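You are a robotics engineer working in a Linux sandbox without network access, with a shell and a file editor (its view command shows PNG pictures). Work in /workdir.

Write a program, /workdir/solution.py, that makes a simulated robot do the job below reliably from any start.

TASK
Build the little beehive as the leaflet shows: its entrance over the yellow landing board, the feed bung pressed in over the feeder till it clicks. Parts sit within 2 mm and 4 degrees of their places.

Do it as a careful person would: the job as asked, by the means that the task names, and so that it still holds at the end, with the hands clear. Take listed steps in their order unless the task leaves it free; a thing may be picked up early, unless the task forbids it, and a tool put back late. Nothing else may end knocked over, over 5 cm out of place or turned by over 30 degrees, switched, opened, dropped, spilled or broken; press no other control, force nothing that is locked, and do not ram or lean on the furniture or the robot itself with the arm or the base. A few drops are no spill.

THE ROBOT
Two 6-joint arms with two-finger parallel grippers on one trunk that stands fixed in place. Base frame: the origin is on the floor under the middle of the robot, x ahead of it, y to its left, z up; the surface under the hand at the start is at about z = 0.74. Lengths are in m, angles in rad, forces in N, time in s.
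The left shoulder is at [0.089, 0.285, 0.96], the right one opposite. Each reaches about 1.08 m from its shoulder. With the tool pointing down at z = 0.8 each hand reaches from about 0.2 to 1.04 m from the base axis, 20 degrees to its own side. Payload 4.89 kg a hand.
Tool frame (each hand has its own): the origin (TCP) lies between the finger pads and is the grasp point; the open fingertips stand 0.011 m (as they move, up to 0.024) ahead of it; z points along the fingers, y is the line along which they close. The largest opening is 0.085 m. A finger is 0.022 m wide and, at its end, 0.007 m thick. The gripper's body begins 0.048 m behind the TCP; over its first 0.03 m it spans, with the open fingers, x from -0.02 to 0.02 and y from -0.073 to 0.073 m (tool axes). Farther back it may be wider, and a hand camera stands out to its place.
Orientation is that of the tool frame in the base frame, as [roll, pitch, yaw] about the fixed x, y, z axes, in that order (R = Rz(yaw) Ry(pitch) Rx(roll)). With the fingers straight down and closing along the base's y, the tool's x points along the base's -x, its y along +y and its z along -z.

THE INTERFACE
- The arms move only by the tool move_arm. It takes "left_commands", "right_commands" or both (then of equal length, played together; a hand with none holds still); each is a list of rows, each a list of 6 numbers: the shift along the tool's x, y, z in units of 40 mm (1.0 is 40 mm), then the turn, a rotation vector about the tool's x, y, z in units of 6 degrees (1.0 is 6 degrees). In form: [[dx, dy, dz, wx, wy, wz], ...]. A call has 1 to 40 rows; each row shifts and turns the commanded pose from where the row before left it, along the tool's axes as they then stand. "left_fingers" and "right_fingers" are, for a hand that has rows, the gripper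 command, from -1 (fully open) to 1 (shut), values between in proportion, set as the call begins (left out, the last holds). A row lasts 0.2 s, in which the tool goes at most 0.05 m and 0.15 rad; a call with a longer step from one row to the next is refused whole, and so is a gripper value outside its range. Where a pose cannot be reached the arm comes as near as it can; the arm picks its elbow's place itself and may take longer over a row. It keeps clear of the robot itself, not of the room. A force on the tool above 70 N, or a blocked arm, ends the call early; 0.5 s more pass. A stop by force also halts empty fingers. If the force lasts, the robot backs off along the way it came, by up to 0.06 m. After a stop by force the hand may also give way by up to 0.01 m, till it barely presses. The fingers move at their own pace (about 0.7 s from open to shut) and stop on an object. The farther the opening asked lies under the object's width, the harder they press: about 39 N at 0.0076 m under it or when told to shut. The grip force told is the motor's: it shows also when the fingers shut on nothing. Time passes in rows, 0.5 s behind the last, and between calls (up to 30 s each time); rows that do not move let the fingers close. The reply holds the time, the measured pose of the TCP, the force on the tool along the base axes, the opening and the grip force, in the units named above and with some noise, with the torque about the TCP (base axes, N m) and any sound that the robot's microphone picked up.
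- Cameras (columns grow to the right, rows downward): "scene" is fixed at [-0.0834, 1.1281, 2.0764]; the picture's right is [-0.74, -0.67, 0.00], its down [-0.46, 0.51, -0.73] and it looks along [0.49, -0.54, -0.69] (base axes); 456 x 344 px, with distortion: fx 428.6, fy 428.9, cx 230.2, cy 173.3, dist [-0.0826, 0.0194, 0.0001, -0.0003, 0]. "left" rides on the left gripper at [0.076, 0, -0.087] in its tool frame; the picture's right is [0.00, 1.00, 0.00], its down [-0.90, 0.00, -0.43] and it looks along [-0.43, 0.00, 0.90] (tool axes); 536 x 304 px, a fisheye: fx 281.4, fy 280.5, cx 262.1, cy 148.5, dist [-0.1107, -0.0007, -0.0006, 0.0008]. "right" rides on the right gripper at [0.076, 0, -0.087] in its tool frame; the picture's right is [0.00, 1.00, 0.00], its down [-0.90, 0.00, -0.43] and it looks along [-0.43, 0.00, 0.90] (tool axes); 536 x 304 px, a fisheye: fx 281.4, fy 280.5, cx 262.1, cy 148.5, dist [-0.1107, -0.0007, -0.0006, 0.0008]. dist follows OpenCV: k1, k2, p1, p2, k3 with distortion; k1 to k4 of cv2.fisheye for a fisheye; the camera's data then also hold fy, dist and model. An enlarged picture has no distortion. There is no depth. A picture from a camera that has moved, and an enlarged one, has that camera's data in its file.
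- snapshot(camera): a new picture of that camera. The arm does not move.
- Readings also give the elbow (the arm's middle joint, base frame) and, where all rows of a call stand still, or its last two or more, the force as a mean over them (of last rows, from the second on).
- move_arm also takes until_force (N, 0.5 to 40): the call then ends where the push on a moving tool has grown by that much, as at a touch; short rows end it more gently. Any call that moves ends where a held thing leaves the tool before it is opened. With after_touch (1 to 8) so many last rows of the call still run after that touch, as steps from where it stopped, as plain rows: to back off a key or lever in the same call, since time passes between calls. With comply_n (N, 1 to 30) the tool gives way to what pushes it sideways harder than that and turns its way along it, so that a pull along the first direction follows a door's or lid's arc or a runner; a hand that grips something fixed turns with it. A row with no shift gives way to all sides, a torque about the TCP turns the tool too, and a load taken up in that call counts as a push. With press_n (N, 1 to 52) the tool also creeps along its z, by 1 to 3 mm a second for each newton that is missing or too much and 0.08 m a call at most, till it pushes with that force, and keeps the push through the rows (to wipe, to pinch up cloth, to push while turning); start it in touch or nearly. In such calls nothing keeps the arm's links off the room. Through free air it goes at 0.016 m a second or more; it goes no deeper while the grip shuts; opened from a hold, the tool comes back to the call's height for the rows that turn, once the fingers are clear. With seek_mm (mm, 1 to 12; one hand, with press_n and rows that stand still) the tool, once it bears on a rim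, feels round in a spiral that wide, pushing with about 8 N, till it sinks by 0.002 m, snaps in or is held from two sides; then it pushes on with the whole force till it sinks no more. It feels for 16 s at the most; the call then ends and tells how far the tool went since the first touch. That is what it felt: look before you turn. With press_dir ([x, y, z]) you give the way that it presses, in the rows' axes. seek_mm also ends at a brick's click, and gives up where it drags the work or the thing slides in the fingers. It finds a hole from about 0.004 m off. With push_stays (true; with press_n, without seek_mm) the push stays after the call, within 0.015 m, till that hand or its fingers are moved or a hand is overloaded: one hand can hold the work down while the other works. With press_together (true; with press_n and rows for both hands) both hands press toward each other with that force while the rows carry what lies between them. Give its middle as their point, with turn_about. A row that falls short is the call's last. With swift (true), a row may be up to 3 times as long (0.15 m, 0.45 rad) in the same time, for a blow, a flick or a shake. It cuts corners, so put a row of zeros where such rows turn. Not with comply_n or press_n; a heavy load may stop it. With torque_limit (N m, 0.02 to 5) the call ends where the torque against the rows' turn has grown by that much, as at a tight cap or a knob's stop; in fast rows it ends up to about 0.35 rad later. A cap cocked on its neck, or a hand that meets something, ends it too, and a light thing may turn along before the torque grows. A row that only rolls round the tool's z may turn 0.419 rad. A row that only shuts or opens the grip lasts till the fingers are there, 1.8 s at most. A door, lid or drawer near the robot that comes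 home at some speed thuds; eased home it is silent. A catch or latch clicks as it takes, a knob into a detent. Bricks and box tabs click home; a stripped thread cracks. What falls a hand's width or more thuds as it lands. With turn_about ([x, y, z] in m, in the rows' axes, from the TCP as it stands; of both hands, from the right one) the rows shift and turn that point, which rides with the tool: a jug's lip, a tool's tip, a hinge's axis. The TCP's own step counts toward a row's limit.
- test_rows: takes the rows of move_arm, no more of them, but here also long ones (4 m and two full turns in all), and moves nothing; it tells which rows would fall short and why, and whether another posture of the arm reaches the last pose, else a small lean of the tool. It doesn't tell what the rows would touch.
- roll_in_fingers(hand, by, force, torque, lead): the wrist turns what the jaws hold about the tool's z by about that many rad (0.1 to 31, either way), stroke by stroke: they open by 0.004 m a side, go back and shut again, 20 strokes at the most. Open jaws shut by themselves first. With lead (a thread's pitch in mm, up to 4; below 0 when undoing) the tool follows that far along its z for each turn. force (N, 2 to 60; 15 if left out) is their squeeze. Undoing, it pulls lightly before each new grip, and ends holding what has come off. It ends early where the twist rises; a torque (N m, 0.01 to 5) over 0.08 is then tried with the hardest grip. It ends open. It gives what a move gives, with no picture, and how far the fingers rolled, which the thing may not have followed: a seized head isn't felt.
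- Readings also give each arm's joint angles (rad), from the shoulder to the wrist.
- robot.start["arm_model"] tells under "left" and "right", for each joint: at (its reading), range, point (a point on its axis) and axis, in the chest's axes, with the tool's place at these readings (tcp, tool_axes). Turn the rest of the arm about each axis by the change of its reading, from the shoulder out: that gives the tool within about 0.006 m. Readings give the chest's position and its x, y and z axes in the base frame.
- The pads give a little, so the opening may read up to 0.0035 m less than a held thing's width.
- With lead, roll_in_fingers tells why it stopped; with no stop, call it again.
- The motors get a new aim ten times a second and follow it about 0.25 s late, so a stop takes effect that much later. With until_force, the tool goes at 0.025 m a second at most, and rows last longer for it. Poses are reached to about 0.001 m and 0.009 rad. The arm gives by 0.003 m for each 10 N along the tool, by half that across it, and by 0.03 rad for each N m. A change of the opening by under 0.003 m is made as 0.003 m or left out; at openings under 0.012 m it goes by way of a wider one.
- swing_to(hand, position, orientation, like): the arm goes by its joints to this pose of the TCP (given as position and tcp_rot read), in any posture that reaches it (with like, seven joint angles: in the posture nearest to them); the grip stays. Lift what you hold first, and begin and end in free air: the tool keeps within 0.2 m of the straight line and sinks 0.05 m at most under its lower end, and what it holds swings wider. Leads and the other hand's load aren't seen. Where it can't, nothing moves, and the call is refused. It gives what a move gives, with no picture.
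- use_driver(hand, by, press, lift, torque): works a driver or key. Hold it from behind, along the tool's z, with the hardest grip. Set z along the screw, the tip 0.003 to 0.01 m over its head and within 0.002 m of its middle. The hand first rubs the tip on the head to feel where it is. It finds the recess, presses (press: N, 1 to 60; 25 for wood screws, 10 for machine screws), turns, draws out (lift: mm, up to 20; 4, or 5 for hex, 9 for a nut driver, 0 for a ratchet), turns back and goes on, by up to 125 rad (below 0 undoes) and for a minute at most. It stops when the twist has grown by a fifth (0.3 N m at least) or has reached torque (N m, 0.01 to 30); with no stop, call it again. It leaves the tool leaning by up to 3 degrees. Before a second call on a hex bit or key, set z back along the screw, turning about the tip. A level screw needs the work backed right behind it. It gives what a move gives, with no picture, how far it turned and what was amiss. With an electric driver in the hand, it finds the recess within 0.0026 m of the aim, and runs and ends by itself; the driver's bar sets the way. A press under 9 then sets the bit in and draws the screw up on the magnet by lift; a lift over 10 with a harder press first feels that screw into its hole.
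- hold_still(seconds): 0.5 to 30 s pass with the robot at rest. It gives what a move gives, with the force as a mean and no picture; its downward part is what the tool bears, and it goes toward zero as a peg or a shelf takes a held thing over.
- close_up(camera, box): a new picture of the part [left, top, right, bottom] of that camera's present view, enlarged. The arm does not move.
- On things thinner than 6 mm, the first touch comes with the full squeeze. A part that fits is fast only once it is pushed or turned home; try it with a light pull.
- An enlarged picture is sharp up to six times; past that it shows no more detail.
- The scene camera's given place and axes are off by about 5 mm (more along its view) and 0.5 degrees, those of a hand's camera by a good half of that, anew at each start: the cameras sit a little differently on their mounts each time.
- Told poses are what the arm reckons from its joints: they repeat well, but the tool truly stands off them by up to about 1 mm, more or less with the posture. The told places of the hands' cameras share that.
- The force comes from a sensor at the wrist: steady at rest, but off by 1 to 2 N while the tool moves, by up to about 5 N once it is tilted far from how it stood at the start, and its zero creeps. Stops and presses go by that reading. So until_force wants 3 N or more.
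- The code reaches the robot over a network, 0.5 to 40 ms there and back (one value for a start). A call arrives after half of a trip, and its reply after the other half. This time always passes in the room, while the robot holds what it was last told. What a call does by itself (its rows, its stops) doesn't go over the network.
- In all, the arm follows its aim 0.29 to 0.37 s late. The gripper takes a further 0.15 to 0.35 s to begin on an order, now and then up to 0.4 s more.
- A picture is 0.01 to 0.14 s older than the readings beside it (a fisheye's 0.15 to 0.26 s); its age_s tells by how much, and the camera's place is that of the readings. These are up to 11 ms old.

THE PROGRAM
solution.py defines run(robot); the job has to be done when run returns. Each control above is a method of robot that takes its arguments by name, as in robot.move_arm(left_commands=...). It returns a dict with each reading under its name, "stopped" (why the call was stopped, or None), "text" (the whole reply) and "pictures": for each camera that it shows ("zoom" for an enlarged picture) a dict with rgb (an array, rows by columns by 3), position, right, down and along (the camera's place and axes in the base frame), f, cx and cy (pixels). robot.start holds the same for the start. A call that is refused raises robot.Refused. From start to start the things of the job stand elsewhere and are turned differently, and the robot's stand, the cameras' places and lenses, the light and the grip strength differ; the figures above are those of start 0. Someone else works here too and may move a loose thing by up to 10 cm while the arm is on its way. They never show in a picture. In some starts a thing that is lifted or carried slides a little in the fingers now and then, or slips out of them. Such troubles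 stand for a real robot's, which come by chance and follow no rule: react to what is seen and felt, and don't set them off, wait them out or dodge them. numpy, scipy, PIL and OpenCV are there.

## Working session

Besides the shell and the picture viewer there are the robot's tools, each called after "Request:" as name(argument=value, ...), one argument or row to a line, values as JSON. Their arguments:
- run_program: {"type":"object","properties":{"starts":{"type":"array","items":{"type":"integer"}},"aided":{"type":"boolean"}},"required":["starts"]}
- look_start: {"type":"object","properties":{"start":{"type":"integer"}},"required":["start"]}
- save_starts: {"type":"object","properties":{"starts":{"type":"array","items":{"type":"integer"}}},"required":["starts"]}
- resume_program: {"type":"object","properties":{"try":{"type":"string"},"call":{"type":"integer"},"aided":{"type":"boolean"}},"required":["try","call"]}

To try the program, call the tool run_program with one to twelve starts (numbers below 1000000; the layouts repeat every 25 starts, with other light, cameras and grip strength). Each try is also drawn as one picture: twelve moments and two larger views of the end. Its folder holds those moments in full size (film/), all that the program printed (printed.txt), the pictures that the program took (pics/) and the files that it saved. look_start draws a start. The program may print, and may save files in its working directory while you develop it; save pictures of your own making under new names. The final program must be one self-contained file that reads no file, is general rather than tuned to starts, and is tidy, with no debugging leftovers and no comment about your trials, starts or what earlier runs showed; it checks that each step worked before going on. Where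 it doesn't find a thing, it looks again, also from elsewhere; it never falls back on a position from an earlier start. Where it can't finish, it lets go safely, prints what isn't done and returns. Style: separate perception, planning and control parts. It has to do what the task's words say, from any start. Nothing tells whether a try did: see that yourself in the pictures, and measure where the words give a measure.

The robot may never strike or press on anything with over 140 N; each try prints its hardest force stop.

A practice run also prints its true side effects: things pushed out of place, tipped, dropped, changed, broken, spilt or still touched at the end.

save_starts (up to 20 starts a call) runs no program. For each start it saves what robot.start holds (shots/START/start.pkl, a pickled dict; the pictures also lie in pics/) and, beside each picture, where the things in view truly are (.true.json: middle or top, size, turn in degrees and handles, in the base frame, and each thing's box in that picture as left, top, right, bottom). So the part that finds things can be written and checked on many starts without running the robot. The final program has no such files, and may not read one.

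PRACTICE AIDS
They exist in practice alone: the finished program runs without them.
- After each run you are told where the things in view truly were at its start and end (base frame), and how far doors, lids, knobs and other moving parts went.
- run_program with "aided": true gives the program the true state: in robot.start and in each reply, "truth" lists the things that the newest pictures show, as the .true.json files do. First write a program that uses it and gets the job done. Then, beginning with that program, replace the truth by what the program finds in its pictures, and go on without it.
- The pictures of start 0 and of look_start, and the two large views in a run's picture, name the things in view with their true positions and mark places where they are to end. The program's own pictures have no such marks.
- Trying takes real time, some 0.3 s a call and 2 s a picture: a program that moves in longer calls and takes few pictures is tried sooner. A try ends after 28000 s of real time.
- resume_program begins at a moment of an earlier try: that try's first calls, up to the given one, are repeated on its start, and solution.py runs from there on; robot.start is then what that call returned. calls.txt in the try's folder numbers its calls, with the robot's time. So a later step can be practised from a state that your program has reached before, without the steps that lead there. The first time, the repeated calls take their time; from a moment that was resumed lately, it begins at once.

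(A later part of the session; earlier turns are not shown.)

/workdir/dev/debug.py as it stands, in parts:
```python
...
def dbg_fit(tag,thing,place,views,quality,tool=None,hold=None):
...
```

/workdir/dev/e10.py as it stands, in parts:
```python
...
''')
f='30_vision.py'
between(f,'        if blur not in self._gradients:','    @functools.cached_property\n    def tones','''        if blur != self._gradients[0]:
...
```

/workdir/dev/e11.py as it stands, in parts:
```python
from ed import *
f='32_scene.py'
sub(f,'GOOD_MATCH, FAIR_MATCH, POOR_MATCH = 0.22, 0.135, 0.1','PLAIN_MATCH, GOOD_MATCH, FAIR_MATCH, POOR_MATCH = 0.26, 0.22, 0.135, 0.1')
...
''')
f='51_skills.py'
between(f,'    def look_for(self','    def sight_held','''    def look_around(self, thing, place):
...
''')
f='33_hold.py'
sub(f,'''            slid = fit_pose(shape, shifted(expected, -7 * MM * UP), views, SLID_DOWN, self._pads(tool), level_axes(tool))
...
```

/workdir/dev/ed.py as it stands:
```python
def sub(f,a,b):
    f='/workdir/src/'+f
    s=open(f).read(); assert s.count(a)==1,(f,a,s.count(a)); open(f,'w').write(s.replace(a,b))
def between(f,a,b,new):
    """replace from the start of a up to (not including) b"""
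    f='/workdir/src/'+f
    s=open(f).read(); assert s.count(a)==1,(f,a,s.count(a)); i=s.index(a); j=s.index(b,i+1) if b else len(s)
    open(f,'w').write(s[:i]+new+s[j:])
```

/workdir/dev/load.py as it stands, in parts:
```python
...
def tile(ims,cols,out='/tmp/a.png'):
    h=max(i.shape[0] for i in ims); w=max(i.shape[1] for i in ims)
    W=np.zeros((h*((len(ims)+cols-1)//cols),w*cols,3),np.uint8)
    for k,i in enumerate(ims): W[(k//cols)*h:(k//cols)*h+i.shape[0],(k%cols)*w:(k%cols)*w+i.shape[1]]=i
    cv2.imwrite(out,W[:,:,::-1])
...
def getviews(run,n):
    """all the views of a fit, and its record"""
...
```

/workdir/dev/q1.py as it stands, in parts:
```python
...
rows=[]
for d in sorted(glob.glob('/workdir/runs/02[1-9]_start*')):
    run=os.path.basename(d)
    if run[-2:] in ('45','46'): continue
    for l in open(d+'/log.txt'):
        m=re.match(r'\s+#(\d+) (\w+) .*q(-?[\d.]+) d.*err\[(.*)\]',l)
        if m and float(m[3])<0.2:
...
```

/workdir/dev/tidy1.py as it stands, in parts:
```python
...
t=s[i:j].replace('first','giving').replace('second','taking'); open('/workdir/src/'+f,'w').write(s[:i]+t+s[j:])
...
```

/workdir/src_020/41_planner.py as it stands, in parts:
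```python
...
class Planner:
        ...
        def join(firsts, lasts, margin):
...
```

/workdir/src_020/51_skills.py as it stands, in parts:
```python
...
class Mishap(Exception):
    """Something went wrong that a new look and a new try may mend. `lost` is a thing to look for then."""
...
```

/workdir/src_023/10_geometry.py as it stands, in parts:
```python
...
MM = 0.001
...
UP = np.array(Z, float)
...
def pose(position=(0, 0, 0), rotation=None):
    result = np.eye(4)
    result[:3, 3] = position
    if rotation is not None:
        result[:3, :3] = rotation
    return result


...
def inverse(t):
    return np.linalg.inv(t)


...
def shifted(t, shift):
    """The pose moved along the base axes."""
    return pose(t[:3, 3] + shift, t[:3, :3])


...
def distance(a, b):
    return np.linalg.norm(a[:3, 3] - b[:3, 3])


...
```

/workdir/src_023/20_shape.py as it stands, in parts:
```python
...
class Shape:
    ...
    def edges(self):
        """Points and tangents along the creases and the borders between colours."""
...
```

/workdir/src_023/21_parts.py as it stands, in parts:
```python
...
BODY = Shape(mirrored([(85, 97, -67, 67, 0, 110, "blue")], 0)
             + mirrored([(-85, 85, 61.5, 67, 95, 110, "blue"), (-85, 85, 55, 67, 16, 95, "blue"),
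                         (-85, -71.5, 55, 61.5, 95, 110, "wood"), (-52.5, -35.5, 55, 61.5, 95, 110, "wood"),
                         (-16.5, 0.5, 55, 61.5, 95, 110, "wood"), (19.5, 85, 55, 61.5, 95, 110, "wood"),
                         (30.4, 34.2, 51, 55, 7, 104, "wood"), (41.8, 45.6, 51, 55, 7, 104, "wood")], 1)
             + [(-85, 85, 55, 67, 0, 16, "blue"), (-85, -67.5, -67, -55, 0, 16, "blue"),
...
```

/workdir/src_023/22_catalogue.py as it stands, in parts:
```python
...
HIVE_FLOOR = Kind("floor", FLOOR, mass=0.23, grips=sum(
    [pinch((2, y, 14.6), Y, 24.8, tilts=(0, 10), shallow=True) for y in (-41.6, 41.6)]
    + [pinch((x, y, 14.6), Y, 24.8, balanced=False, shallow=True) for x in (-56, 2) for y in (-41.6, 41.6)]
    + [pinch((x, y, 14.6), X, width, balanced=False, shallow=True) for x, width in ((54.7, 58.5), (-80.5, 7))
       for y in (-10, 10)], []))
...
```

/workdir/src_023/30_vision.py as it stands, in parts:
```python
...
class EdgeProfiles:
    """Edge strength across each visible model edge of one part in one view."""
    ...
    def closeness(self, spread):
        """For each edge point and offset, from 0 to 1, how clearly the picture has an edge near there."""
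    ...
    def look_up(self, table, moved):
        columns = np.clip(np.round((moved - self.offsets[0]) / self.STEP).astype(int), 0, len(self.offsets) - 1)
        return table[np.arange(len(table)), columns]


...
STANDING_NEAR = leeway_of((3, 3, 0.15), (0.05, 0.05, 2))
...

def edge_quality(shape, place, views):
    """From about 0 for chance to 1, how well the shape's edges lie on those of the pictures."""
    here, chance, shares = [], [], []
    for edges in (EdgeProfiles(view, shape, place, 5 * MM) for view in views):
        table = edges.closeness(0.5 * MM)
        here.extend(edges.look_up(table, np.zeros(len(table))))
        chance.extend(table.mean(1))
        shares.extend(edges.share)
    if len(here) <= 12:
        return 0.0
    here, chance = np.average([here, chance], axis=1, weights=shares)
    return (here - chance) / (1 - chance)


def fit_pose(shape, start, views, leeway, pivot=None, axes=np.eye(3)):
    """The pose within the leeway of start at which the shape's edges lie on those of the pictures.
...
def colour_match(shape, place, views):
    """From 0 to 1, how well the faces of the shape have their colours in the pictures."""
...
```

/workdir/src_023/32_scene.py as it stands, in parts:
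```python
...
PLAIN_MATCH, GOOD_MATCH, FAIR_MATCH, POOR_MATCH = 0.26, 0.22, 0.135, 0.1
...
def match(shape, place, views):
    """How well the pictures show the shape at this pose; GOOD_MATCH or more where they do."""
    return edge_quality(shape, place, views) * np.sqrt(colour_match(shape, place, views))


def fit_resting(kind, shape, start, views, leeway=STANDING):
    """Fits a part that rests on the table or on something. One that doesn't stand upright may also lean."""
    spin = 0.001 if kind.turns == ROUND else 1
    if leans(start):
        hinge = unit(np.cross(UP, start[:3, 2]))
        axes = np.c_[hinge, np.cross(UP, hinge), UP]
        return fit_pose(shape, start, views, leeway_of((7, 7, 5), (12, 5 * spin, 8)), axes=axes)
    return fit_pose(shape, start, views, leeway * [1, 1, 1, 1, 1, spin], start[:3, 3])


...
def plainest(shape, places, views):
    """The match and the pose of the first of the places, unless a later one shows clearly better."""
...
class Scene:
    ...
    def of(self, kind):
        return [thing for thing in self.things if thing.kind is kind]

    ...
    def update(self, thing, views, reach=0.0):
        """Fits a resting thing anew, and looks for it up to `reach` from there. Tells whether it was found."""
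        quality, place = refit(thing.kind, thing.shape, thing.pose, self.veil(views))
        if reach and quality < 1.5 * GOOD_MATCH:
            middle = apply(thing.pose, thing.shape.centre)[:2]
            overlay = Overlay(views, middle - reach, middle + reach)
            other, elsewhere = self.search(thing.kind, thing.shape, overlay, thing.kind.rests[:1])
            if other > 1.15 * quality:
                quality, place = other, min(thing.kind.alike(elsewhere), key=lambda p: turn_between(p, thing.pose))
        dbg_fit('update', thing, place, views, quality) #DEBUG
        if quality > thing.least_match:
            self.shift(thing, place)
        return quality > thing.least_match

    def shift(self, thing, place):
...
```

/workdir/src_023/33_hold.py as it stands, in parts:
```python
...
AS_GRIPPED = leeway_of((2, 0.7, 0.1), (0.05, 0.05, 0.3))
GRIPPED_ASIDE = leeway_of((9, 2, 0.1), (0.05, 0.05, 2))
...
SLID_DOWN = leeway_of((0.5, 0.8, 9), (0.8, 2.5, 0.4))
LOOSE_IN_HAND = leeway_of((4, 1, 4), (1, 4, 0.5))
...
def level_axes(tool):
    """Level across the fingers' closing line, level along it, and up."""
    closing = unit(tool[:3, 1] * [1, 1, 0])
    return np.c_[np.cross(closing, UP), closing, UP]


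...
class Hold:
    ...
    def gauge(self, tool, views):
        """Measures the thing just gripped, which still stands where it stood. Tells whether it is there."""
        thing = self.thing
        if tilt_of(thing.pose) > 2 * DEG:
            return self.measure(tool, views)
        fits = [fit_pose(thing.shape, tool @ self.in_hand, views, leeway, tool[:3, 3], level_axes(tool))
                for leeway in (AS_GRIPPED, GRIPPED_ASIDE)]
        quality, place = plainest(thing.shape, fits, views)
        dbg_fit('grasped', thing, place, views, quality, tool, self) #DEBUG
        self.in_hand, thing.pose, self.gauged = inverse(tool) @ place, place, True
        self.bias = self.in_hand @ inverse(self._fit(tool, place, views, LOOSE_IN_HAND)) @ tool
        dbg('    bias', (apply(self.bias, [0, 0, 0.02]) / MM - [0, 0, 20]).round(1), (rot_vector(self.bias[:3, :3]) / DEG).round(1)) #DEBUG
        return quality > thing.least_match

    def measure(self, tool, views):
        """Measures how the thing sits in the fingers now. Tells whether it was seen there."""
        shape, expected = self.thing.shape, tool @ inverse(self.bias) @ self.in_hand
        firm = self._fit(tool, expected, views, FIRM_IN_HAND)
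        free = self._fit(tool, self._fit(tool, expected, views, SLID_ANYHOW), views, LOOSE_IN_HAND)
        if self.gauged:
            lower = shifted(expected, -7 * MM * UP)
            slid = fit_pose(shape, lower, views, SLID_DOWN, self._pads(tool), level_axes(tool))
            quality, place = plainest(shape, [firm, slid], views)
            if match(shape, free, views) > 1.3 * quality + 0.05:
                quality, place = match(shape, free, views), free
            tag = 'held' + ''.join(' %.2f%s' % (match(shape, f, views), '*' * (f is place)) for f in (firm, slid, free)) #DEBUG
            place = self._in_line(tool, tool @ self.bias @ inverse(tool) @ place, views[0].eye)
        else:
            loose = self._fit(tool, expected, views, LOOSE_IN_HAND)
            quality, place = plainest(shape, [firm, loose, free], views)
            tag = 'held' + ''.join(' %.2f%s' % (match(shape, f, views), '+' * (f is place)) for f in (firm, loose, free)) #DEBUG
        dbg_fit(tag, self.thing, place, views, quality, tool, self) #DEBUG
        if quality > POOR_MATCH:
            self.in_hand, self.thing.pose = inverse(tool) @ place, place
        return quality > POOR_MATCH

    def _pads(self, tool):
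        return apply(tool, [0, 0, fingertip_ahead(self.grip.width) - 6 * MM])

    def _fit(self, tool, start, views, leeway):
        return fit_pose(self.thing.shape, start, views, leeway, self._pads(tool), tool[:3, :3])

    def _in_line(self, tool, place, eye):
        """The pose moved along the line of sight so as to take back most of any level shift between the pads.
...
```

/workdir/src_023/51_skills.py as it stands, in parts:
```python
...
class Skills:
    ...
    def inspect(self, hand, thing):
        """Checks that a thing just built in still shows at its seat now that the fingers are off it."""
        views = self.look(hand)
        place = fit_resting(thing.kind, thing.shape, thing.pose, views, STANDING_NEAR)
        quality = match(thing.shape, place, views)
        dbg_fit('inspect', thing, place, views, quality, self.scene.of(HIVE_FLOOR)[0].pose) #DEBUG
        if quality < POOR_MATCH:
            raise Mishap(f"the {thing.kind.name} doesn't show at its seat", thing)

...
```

```bash
cd /workdir/dev; export OMP_NUM_THREADS=1; cat ../src/21_parts.py | sed -n 1,68p; cat > q2.py <<'E'
from load import *
ims=[]
for a in sys.argv[1:]:
    run,n=a.split(':')
    vs,kind,before,after,_=getviews(run,int(n)); v=vs[0]
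    v.hidden=[h for h in v.hidden if not (len(h[0].low)==len(kind.shape.low) and np.allclose(h[0].low,kind.shape.low) and distance(h[1],before)<0.004)]
    e=EdgeProfiles(v,kind.shape,after,5*MM); t=e.closeness(0.5*MM); here=e.look_up(t,np.zeros(len(t)))
    print(a,len(here),'here',np.average(here,weights=e.share).round(2),'chance',np.average(t.mean(1),weights=e.share).round(2))
    for z in np.unique((e.points[:,2]/MM/10).round()):
        k=(e.points[:,2]/MM/10).round()==z; print('   z',z*10,k.sum(),'w %.1f'%e.share[k].sum(),here[k].mean().round(2),end=';')
    print()
    S=4; im=cv2.resize(np.clip(v.rgb*(110/v.rgb.mean()),0,255).astype(np.uint8),None,fx=S,fy=S,interpolation=cv2.INTER_CUBIC)
    for p,h in zip(e.pixels,here): cv2.circle(im,tuple(int(x) for x in (p+0.5)*S),2,(int(255*(1-h)),int(255*h),0),-1)
    c=(e.pixels.mean(0)*S).astype(int); ims.append(im[max(0,c[1]-400):c[1]+400,max(0,c[0]-200):c[0]+200])
tile(ims,4)
E
python3 q2.py 023_start70:41 023_start70:51 023_start47:59 023_start47:26
```

```text
FLOOR = Shape([(-97, 97, -67, 67, 0, 14, "wood"), (-91.5, -7.5, -105, -67, 0, 14, "yellow"),
               (-70, 18, -22, 22, 13, 14, "black"), (-84, -77, -54, 54, 14, 20, "wood"),
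               (25.5, 84, -54, 54, 14, 20, "wood")] + mirrored([(-77, 25.5, 29.2, 54, 14, 20, "wood")], 1))
MESH = Shape([(-50, 50, -28, 28, 0, 4, "steel"), (-44, 44, -22, 22, 3, 4, "grid"), (-19, 19, -3, 3, 4, 18, "steel")])
BODY = Shape(mirrored([(85, 97, -67, 67, 0, 110, "blue")], 0)
             + mirrored([(-85, 85, 61.5, 67, 95, 110, "blue"), (-85, 85, 55, 67, 16, 95, "blue"),
                         (-85, -71.5, 55, 61.5, 95, 110, "wood"), (-52.5, -35.5, 55, 61.5, 95, 110, "wood"),
                         (-16.5, 0.5, 55, 61.5, 95, 110, "wood"), (19.5, 85, 55, 61.5, 95, 110, "wood"),
                         (30.4, 34.2, 51, 55, 7, 104, "wood"), (41.8, 45.6, 51, 55, 7, 104, "wood")], 1)
             + [(-85, 85, 55, 67, 0, 16, "blue"), (-85, -67.5, -67, -55, 0, 16, "blue"),
                (-31.5, 85, -67, -55, 0, 16, "blue"),
                (-83.6, -77.3, -74, -67, 0, 51, "wood"), (-21.7, -15.4, -74, -67, 0, 51, "wood"),
                (-83.6, -71.3, -78, -74, 0, 50, "wood"), (-27.7, -15.4, -78, -74, 0, 50, "wood")])
SLIDE = Shape([(-27, 27, -3, 3, 0, 74, "red"), (-8.7, 8.7, -20, -3, 56, 74, "red")]
              + [(x - 0.9, x + 0.9, -3, 3, 4, 16, "slot") for x in np.linspace(-15, 15, 7)], spacing=2)
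DIVISION = Shape([(-3, 3, -54, 54, 0, 97, "wood"), (-3, 3, -34, 34, 62, 90, "zinc")]
                 + mirrored([(-3, 3, 3, 29, z - 2.1, z + 2.1, "black") for z in (68, 76, 84)], 1), spacing=1.5)
FEEDER = Shape(mirrored([(16, 19, -52, 52, 3, 96, "white")], 0) + mirrored([(-16, 16, 49, 52, 3, 96, "white")], 1)
               + [(-16, 16, -3, 3, 76, 96, "white"), (-17.5, 17.5, -50.5, 50.5, 0, 3, "white")])
FRAME = Shape([(-9, 9, -60.5, 60.5, 73, 81, "wood"), (-1, 1, -42, 42, 6, 73, "wax"), (-7.5, 7.5, -42, 42, 0, 6, "wood")]
              + mirrored([(-7.5, 7.5, 42, 48, 0, 73, "wood")], 1))
CROWN = Shape([(-97, 97, -67, 67, 4, 12, "wood"), (-84, 84, -54, 54, 0, 4, "wood"), (0, 12, -58, 58, 12, 30, "wood")]
              + mirrored([(88, 97, -58, 58, 12, 30, "wood")], 0) + mirrored([(-97, 97, 58, 67, 12, 30, "wood")], 1),
              holes=[(-44, 0, 7.2, -1, 12), (60.2, 0, 14.3, -1, 12)])
BUNG = Shape(cylinders=[(0, 0, 14, 0, 11, "wood"), (0, 0, 17.8, 11, 27, "brown")], spacing=2)
PLUG = Shape(cylinders=[(0, 0, 4.6, 0, 8, "wax"), (0, 0, 6.8, 8, 19, "wood"), (0, 0, 10.8, 19, 35, "orange")],
             spacing=2)
ROOF = Shape([(-106, 106, -76, 76, 0, 30, "green"), (-60, 60, -7, 7, 30, 48, "wood")])
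RACK = Shape([(-107, 107, -48, 48, 0, 8, "wood")]
             + [(x - 3, x + 3, -50, 50, 8, 22, "wood")
                for x in (-104, -89, -61.5, -38.5, -15.5, 7.5, 30.5, 53.5, 80, 96)])
BLOCK = Shape([(-24, 24, -50, 50, 0, 24, "wood")],
              cylinders=[(0, 22, 14.6, 23, 24.1, "black"), (0, -28, 7.5, 23, 24.1, "black")])
LEAFLET_FOOT = Shape([(0, 8, -212, 212, 0, 1, "white")])
LEAFLET = Shape([(25 * k, 200 - 25 * k, -212, 212, 0, 68 * (k + 1), "white") for k in range(4)])


WIDEST = 0.085


def fingertip_ahead(opening):
    """How far the fingertips stand ahead of the TCP; the fingers swing on links."""
    return np.sqrt(0.0575 ** 2 - (opening / 2 - 0.0055) ** 2) - 0.033


@functools.lru_cache(maxsize=None)
def _hand_shape(opening_mm, with_camera):
    half, tip = opening_mm / 2, fingertip_ahead(opening_mm * MM) / MM
    knuckle = max(half + 32, 64)
    finger = [(-11, 11, half, half + 7.5, tip - 38, tip), (-8, 8, half + 7.5, half + 13.5, tip - 38, tip - 6),
              (-13, 13, half + 1, half + 22, tip - 45, tip - 33), (-14, 14, half, half + 32, tip - 58, tip - 38),
              (-20, 20, half * 0.6, knuckle, -78, tip - 54)]
    trunk = [(-20, 20, -38, 38, -78, -50), (-38, 38, -45, 45, -142, -72), (-45, 45, -45, 45, -190, -142),
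             (-60, 60, -60, 60, -305, -190)]
    camera = [(58, 104, -22, 22, -122, -78), (30, 70, -12, 12, -135, -100)] if with_camera else []
    return Shape([box + ("hand",) for box in mirrored(finger, 1) + trunk + camera])


def hand_shape(opening, with_camera=True):
    """The gripper and the wrist in the tool's frame."""
    return _hand_shape(int(round(opening / MM)), with_camera)


OPEN_PADS = Shape(mirrored([(-10.8, 4, 42.9, 43.1, -22, 10.8, "hand"), (10.8, 11, 43.9, 49.4, -26.4, 8, "hand"),
                            (6.2, 11, 43.9, 49.4, -26.4, -26.2, "hand")], 1), spacing=1)
CAMERA_IN_TOOL = pose([0.076, 0, -0.087], rot_y(-25.5 * DEG) @ rot_z(90 * DEG))


023_start70:41 80 here 0.29 chance 0.17
   z 80.0 80 w 31.0 0.33;
023_start70:51 79 here 0.22 chance 0.19
   z 80.0 79 w 30.9 0.26;
023_start47:59 79 here 0.36 chance 0.2
   z 80.0 79 w 30.9 0.41;
023_start47:26 212 here 0.66 chance 0.34
   z 0.0 14 w 16.9 0.69;   z 10.0 56 w 67.6 0.77;   z 20.0 14 w 16.9 0.58;   z 50.0 5 w 4.1 0.5;   z 60.0 28 w 28.9 0.61;   z 70.0 95 w 79.5 0.61;
```

View /tmp/a.png

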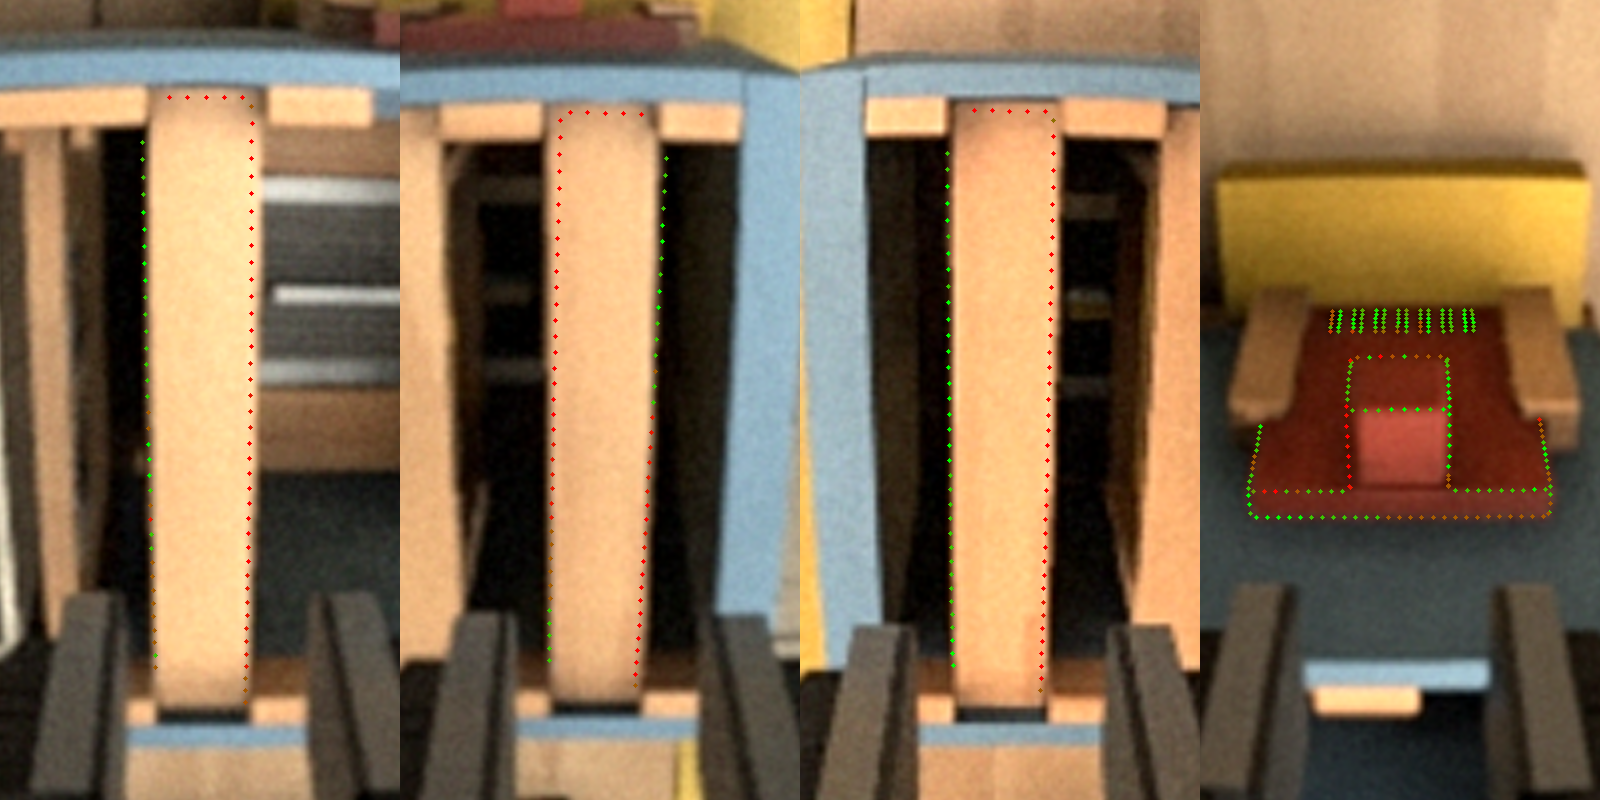

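```bash
cd /workdir/dev; export OMP_NUM_THREADS=1; cat > e12.py <<'E'
from ed import *
f='30_vision.py'
sub(f,'''def edge_quality(shape, place, views):
    """From about 0 for chance to 1, how well the shape's edges lie on those of the pictures."""''','''def edge_quality(shape, place, views, spread=0.5 * MM):
    """From about 0 for chance to 1, how well the shape's edges lie within the spread of those of the pictures."""''')
sub(f,'table = edges.closeness(0.5 * MM)','table = edges.closeness(spread)')
E
python3 e12.py; cat > q3.py <<'E'
from load import *
import re
def pres(shape,place,vs): return edge_quality(shape,place,vs,1*MM)*np.sqrt(max(colour_match(shape,place,vs),0.25))
R=collections.defaultdict(list)
for d in sorted(glob.glob('/workdir/runs/02[1-9]_start*')):
    run=os.path.basename(d)
    if run[-2:] in ('45','46'): continue
    for l in open(d+'/log.txt'):
        m=re.match(r'\s+#(\d+) (\w+) .*q(-?[\d.]+) d.*err\[(.*)\]',l)
        if m and m[2]==sys.argv[1]:
            err=np.abs(np.array(m[4].split(),float)).max()
            vs,kind,before,after,_=getviews(run,int(m[1])); sh=kind.shape
            for v in vs: v.hidden=[h for h in v.hidden if not (len(h[0].low)==len(sh.low) and np.allclose(h[0].low,sh.low) and distance(h[1],before)<0.004)]
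            if err>5: print(run,m[1],kind.name,err,match(sh,after,vs),pres(sh,after,vs)); continue
            tool=vs[0].tool; ax=level_axes(tool)
            if m[2]=='inspect':
                wrong=fit_resting(kind,sh,shifted(after,0.018*ax[:,1]+0.008*ax[:,0]),vs,STANDING_NEAR)
            else:
                st=shifted(after,0.022*ax[:,0]*(1 if int(m[1])%2 else -1))
                wrong=plainest(sh,[fit_pose(sh,st,vs,lw,tool[:3,3],ax) for lw in (AS_GRIPPED,GRIPPED_ASIDE)],vs)[1]
            R[kind.name].append((match(sh,after,vs),pres(sh,after,vs),match(sh,wrong,vs),pres(sh,wrong,vs)))
for k,v in R.items():
    v=np.array(v); print(f'{k:15s} n{len(v)} true min: match %.2f pres %.2f | wrong median/max: match %.2f/%.2f pres %.2f/%.2f'%(v[:,0].min(),v[:,1].min(),np.median(v[:,2]),v[:,2].max(),np.median(v[:,3]),v[:,3].max()))
E
(python3 q3.py inspect > /tmp/a1.txt 2>&1 & python3 q3.py grasped > /tmp/a2.txt 2>&1; wait); cat /tmp/a1.txt; echo; cat /tmp/a2.txt
```

```text
mesh screen     n13 true min: match 0.31 pres 0.43 | wrong median/max: match 0.26/0.29 pres 0.32/0.38
body            n13 true min: match 0.28 pres 0.38 | wrong median/max: match 0.05/0.09 pres 0.07/0.11
entrance slide  n13 true min: match 0.13 pres 0.28 | wrong median/max: match 0.09/0.26 pres 0.15/0.30
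division board  n13 true min: match 0.24 pres 0.36 | wrong median/max: match 0.05/0.13 pres 0.10/0.24
feeder          n13 true min: match 0.22 pres 0.30 | wrong median/max: match 0.09/0.14 pres 0.06/0.12
wax frame       n39 true min: match 0.03 pres 0.07 | wrong median/max: match 0.06/0.22 pres 0.18/0.35
crown board     n13 true min: match 0.35 pres 0.47 | wrong median/max: match 0.06/0.08 pres 0.07/0.09
feed bung       n13 true min: match 0.35 pres 0.45 | wrong median/max: match 0.06/0.11 pres 0.07/0.12
cell plug       n12 true min: match 0.66 pres 0.71 | wrong median/max: match 0.01/0.02 pres 0.07/0.09
roof            n12 true min: match 0.28 pres 0.46 | wrong median/max: match 0.16/0.20 pres 0.18/0.22

023_start71 3 crown board 27.9 0.07245150333789363 0.07340543289395703
feeder          n23 true min: match 0.20 pres 0.30 | wrong median/max: match 0.04/0.10 pres 0.05/0.09
mesh screen     n21 true min: match 0.42 pres 0.57 | wrong median/max: match 0.37/0.44 pres 0.40/0.52
floor           n18 true min: match 0.32 pres 0.43 | wrong median/max: match 0.23/0.28 pres 0.27/0.32
body            n15 true min: match 0.37 pres 0.44 | wrong median/max: match 0.14/0.28 pres 0.19/0.32
division board  n14 true min: match 0.45 pres 0.47 | wrong median/max: match 0.38/0.57 pres 0.41/0.60
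wax frame       n39 true min: match 0.47 pres 0.54 | wrong median/max: match 0.30/0.43 pres 0.31/0.42
crown board     n14 true min: match 0.47 pres 0.56 | wrong median/max: match 0.15/0.26 pres 0.17/0.26
feed bung       n16 true min: match 0.09 pres 0.30 | wrong median/max: match 0.04/0.07 pres 0.05/0.10
cell plug       n12 true min: match 0.39 pres 0.48 | wrong median/max: match 0.03/0.07 pres 0.05/0.08
roof            n14 true min: match 0.29 pres 0.42 | wrong median/max: match 0.21/0.32 pres 0.29/0.40
```

```bash
cd /workdir/dev; export OMP_NUM_THREADS=1; cat > q4.py <<'E'
from load import *
import re
def pres(shape,place,vs,s): return edge_quality(shape,place,vs,s*MM)*np.sqrt(max(colour_match(shape,place,vs),0.25))
R=[]
for d in sorted(glob.glob('/workdir/runs/02[1-9]_start*')):
    run=os.path.basename(d); k=0
    if run[-2:] in ('45','46'): continue
    for l in open(d+'/log.txt'):
        m=re.match(r'\s+#(\d+) inspect wax',l)
        if m:
            vs,kind,before,after,_=getviews(run,int(m[1])); sh=kind.shape; k+=1
            for v in vs: v.hidden=[h for h in v.hidden if not (len(h[0].low)==len(sh.low) and np.allclose(h[0].low,sh.low) and distance(h[1],before)<0.004)]
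            row=[max(pres(sh,p,vs,s) for p in (before,after)) for s in (1,1.3)]+[colour_match(sh,after,vs)]
            if k==1:
                # the empty slot next to it
                cands=[before@pose([s*0.036,0,0]) for s in (1,-1)]
                body=[p for h,p in vs[0].hidden if len(h.low)==len(BODY.low)][0]
                e=min(cands,key=lambda p:(inverse(body)@p)[0,3]); f=fit_resting(kind,sh,e,vs,STANDING_NEAR)
                print(run,'empty',np.round([max(pres(sh,p,vs,s) for p in (e,f)) for s in (1,1.3)]+[colour_match(sh,f,vs)],2))
            R.append(row)
print(np.sort(np.array(R),axis=0)[:6].round(2))
E
python3 q4.py
```

```text
021_start37 empty [0.02 0.03 0.13]
021_start38 empty [0.04 0.04 0.07]
021_start39 empty [0.04 0.04 0.11]
021_start41 empty [0.05 0.05 0.14]
022_start40 empty [0.04 0.04 0.09]
022_start42 empty [0.04 0.04 0.15]
022_start43 empty [0.04 0.05 0.14]
022_start44 empty [0.07 0.08 0.14]
023_start47 empty [0.07 0.07 0.13]
023_start48 empty [0.03 0.04 0.09]
023_start49 empty [0.05 0.05 0.15]
023_start70 empty [0.06 0.07 0.12]
023_start71 empty [0.04 0.05 0.12]
[[0.12 0.19 0.32]
 [0.14 0.21 0.35]
 [0.14 0.22 0.37]
 [0.17 0.26 0.39]
 [0.18 0.27 0.41]
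 [0.21 0.29 0.44]]
```

```bash
cd /workdir/dev; cat > e13.py <<'E'
from ed import *
f='32_scene.py'
sub(f,'''def fit_resting(kind''','''def is_there(shape, place, views, least):
    """Whether close pictures show a thing at a pose where it is expected, with at least that match.
    What glare and deep shade do to its colours and edges is forgiven."""
    edges = max(edge_quality(shape, place, views, spread * MM) for spread in (0.5, 1.3))
    return edges * np.sqrt(max(colour_match(shape, place, views), 0.25)) > least


def fit_resting(kind''')
f='33_hold.py'
sub(f,"        return quality > thing.least_match\n","        return is_there(thing.shape, place, views, thing.least_match)\n")
sub(f,"        quality, place = plainest(thing.shape, fits, views)\n        dbg_fit('grasped', thing, place, views, quality, tool, self) #DEBUG",
      "        place = plainest(thing.shape, fits, views)[1]\n        dbg_fit('grasped', thing, place, views, match(thing.shape, place, views), tool, self) #DEBUG")
between(f,'        if self.gauged:\n            lower','    def _pads','''        if self.gauged:
            lower = shifted(expected, -7 * MM * UP)
            slid = fit_pose(shape, lower, views, SLID_DOWN, self._pads(tool), level_axes(tool))
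            quality, seen = plainest(shape, [firm, slid], views)
            if match(shape, free, views) > 1.3 * quality + 0.05:
                seen = free
            tag = 'held' + ''.join(' %.2f%s' % (match(shape, f, views), '*' * (f is seen)) for f in (firm, slid, free)) #DEBUG
            place = self._in_line(tool, tool @ self.bias @ inverse(tool) @ seen, views[0].eye)
        else:
            loose = self._fit(tool, expected, views, LOOSE_IN_HAND)
            place = seen = plainest(shape, [firm, loose, free], views)[1]
            tag = 'held' + ''.join(' %.2f%s' % (match(shape, f, views), '+' * (f is place)) for f in (firm, loose, free)) #DEBUG
        dbg_fit(tag, self.thing, place, views, match(shape, seen, views), tool, self) #DEBUG
        if not is_there(shape, seen, views, POOR_MATCH):
            return False
        self.in_hand, self.thing.pose = inverse(tool) @ place, place
        return True

''')
f='51_skills.py'
between(f,'        place = fit_resting(thing.kind, thing.shape, thing.pose, views, STANDING_NEAR)','            raise Mishap(f"the {thing.kind.name} doesn\'t show','''        places = thing.pose, fit_resting(thing.kind, thing.shape, thing.pose, views, STANDING_NEAR)
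        dbg_fit('inspect', thing, places[1], views, match(thing.shape, places[1], views), self.scene.of(HIVE_FLOOR)[0].pose) #DEBUG
        if not any(is_there(thing.shape, place, views, FAIR_MATCH) for place in places):
''')
E
python3 e13.py; cd ..; ./build.sh; sed -n '/def inspect/,/taking and letting/p' src/51_skills.py; for s in 70 71 47 48 49; do echo == $s; grep -E "update entrance|locate entrance|lowered|pressed" runs/023_start$s/log.txt | cut -c1-110 | awk '/lowered/{printf "%s/%s ", $3,$5; next} {print}'; echo; done
```

```text
    def inspect(self, hand, thing):
        """Checks that a thing just built in still shows at its seat now that the fingers are off it."""
        views = self.look(hand)
        places = thing.pose, fit_resting(thing.kind, thing.shape, thing.pose, views, STANDING_NEAR)
        dbg_fit('inspect', thing, places[1], views, match(thing.shape, places[1], views), self.scene.of(HIVE_FLOOR)[0].pose) #DEBUG
        if not any(is_there(thing.shape, place, views, FAIR_MATCH) for place in places):
            raise Mishap(f"the {thing.kind.name} doesn't show at its seat", thing)

    # ---- taking and letting go
== 70
  locate entrance slide q0.19 (needs 0.14) [0.702 0.411 0.741]
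  #1 update entrance slide q0.42 d[0.2 0.1 1.7] r[ 0.7 -0.8  1. ] | err[-0.3  0.3  0.2] yaw -0.2 tilt 73
0.1/6, 0.1/6,   #18 update entrance slide q0.62 d[-0.2 -0.2 -0.1] r[-0.3 -0.6 -0.1] | err[-0.5  0.1  0.1] yaw -0.3 tilt 73
50.6/51, 0.5/51, 0.5/104, -0.3/104, -0.7/88, 1.3/88, 0.6/88, 0.3/4, 0.6/11,   pressed to 0.3 1
-0.6/19, -0.4/22, 
== 71
  locate entrance slide q0.23 (needs 0.14) [0.636 0.574 0.74 ]
  #1 update entrance slide q0.54 d[-0.8  0.2  0.6] r[-2.5  1.4  0.1] | err[0.5 0.1 0.5] yaw -0.5 tilt 73
0.2/6, 0.1/6,   #21 update entrance slide q0.57 d[ 0.1  0.1 -0.2] r[ 0.3 -0.1 -0. ] | err[0.5 0.2 0.3] yaw -0.5 tilt 73
0.7/51, -0.0/104, -0.7/104, 0.7/88, 1.0/88, 0.8/88, 0.1/4, 0.4/11,   pressed to -0.7 1
-0.0/19, -0.3/22, 
== 47
  locate entrance slide q0.32 (needs 0.14) [0.709 0.404 0.741]
0.2/6, -0.6/6,   #20 update entrance slide q0.47 d[ 0.4 -0.1  0.9] r[-1.9 -0.5  1.2] | err[ 0.1 -1.6  0.4] yaw 0.1 tilt 73
0.2/51, 0.4/104, 103.1/104, 102.6/104, 104.0/104, 0.2/104, -0.8/88, 3.0/88, 2.4/88, 1.4/88, 0.1/4, 7.6/11, 0.4/11,   pressed to 0.1 1
-0.1/19, -0.2/22, 
== 48
  locate entrance slide q0.21 (needs 0.14) [0.74  0.608 0.742]
  #1 update entrance slide q0.44 d[ 1.5  0.6 -1.6] r[-0.2 -2.7 -0.8] | err[ 0.2  1.1 -0.2] yaw -0.2 tilt 73
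0.1/6, 0.1/6,   #24 update entrance slide q0.47 d[ 0.3 -0.5 -1. ] r[ 1.  -1.8  0.6] | err[ 0.5  0.6 -1.2] yaw 0.4 tilt 73
-0.2/51, -0.2/104, 0.2/104, 1.4/88, 1.0/88, 0.7/88, -0.1/4, 1.1/11,   pressed to -0.5 1
0.1/19, 0.1/22, 
== 49
  locate entrance slide q0.30 (needs 0.14) [0.733 0.393 0.741]
0.3/6, -0.5/6,   #25 update entrance slide q0.70 d[-0.1 -0.3  1. ] r[-1.4  2.4 -0.3] | err[ 0.4  0.8 -0.1] yaw -0.6 tilt 73
0.8/51, 0.2/104, -0.2/104, -1.4/88, 1.1/88, 0.7/88, -0.0/4, 0.8/11,   pressed to -0.0 1
-0.0/19, -0.2/22, 
```

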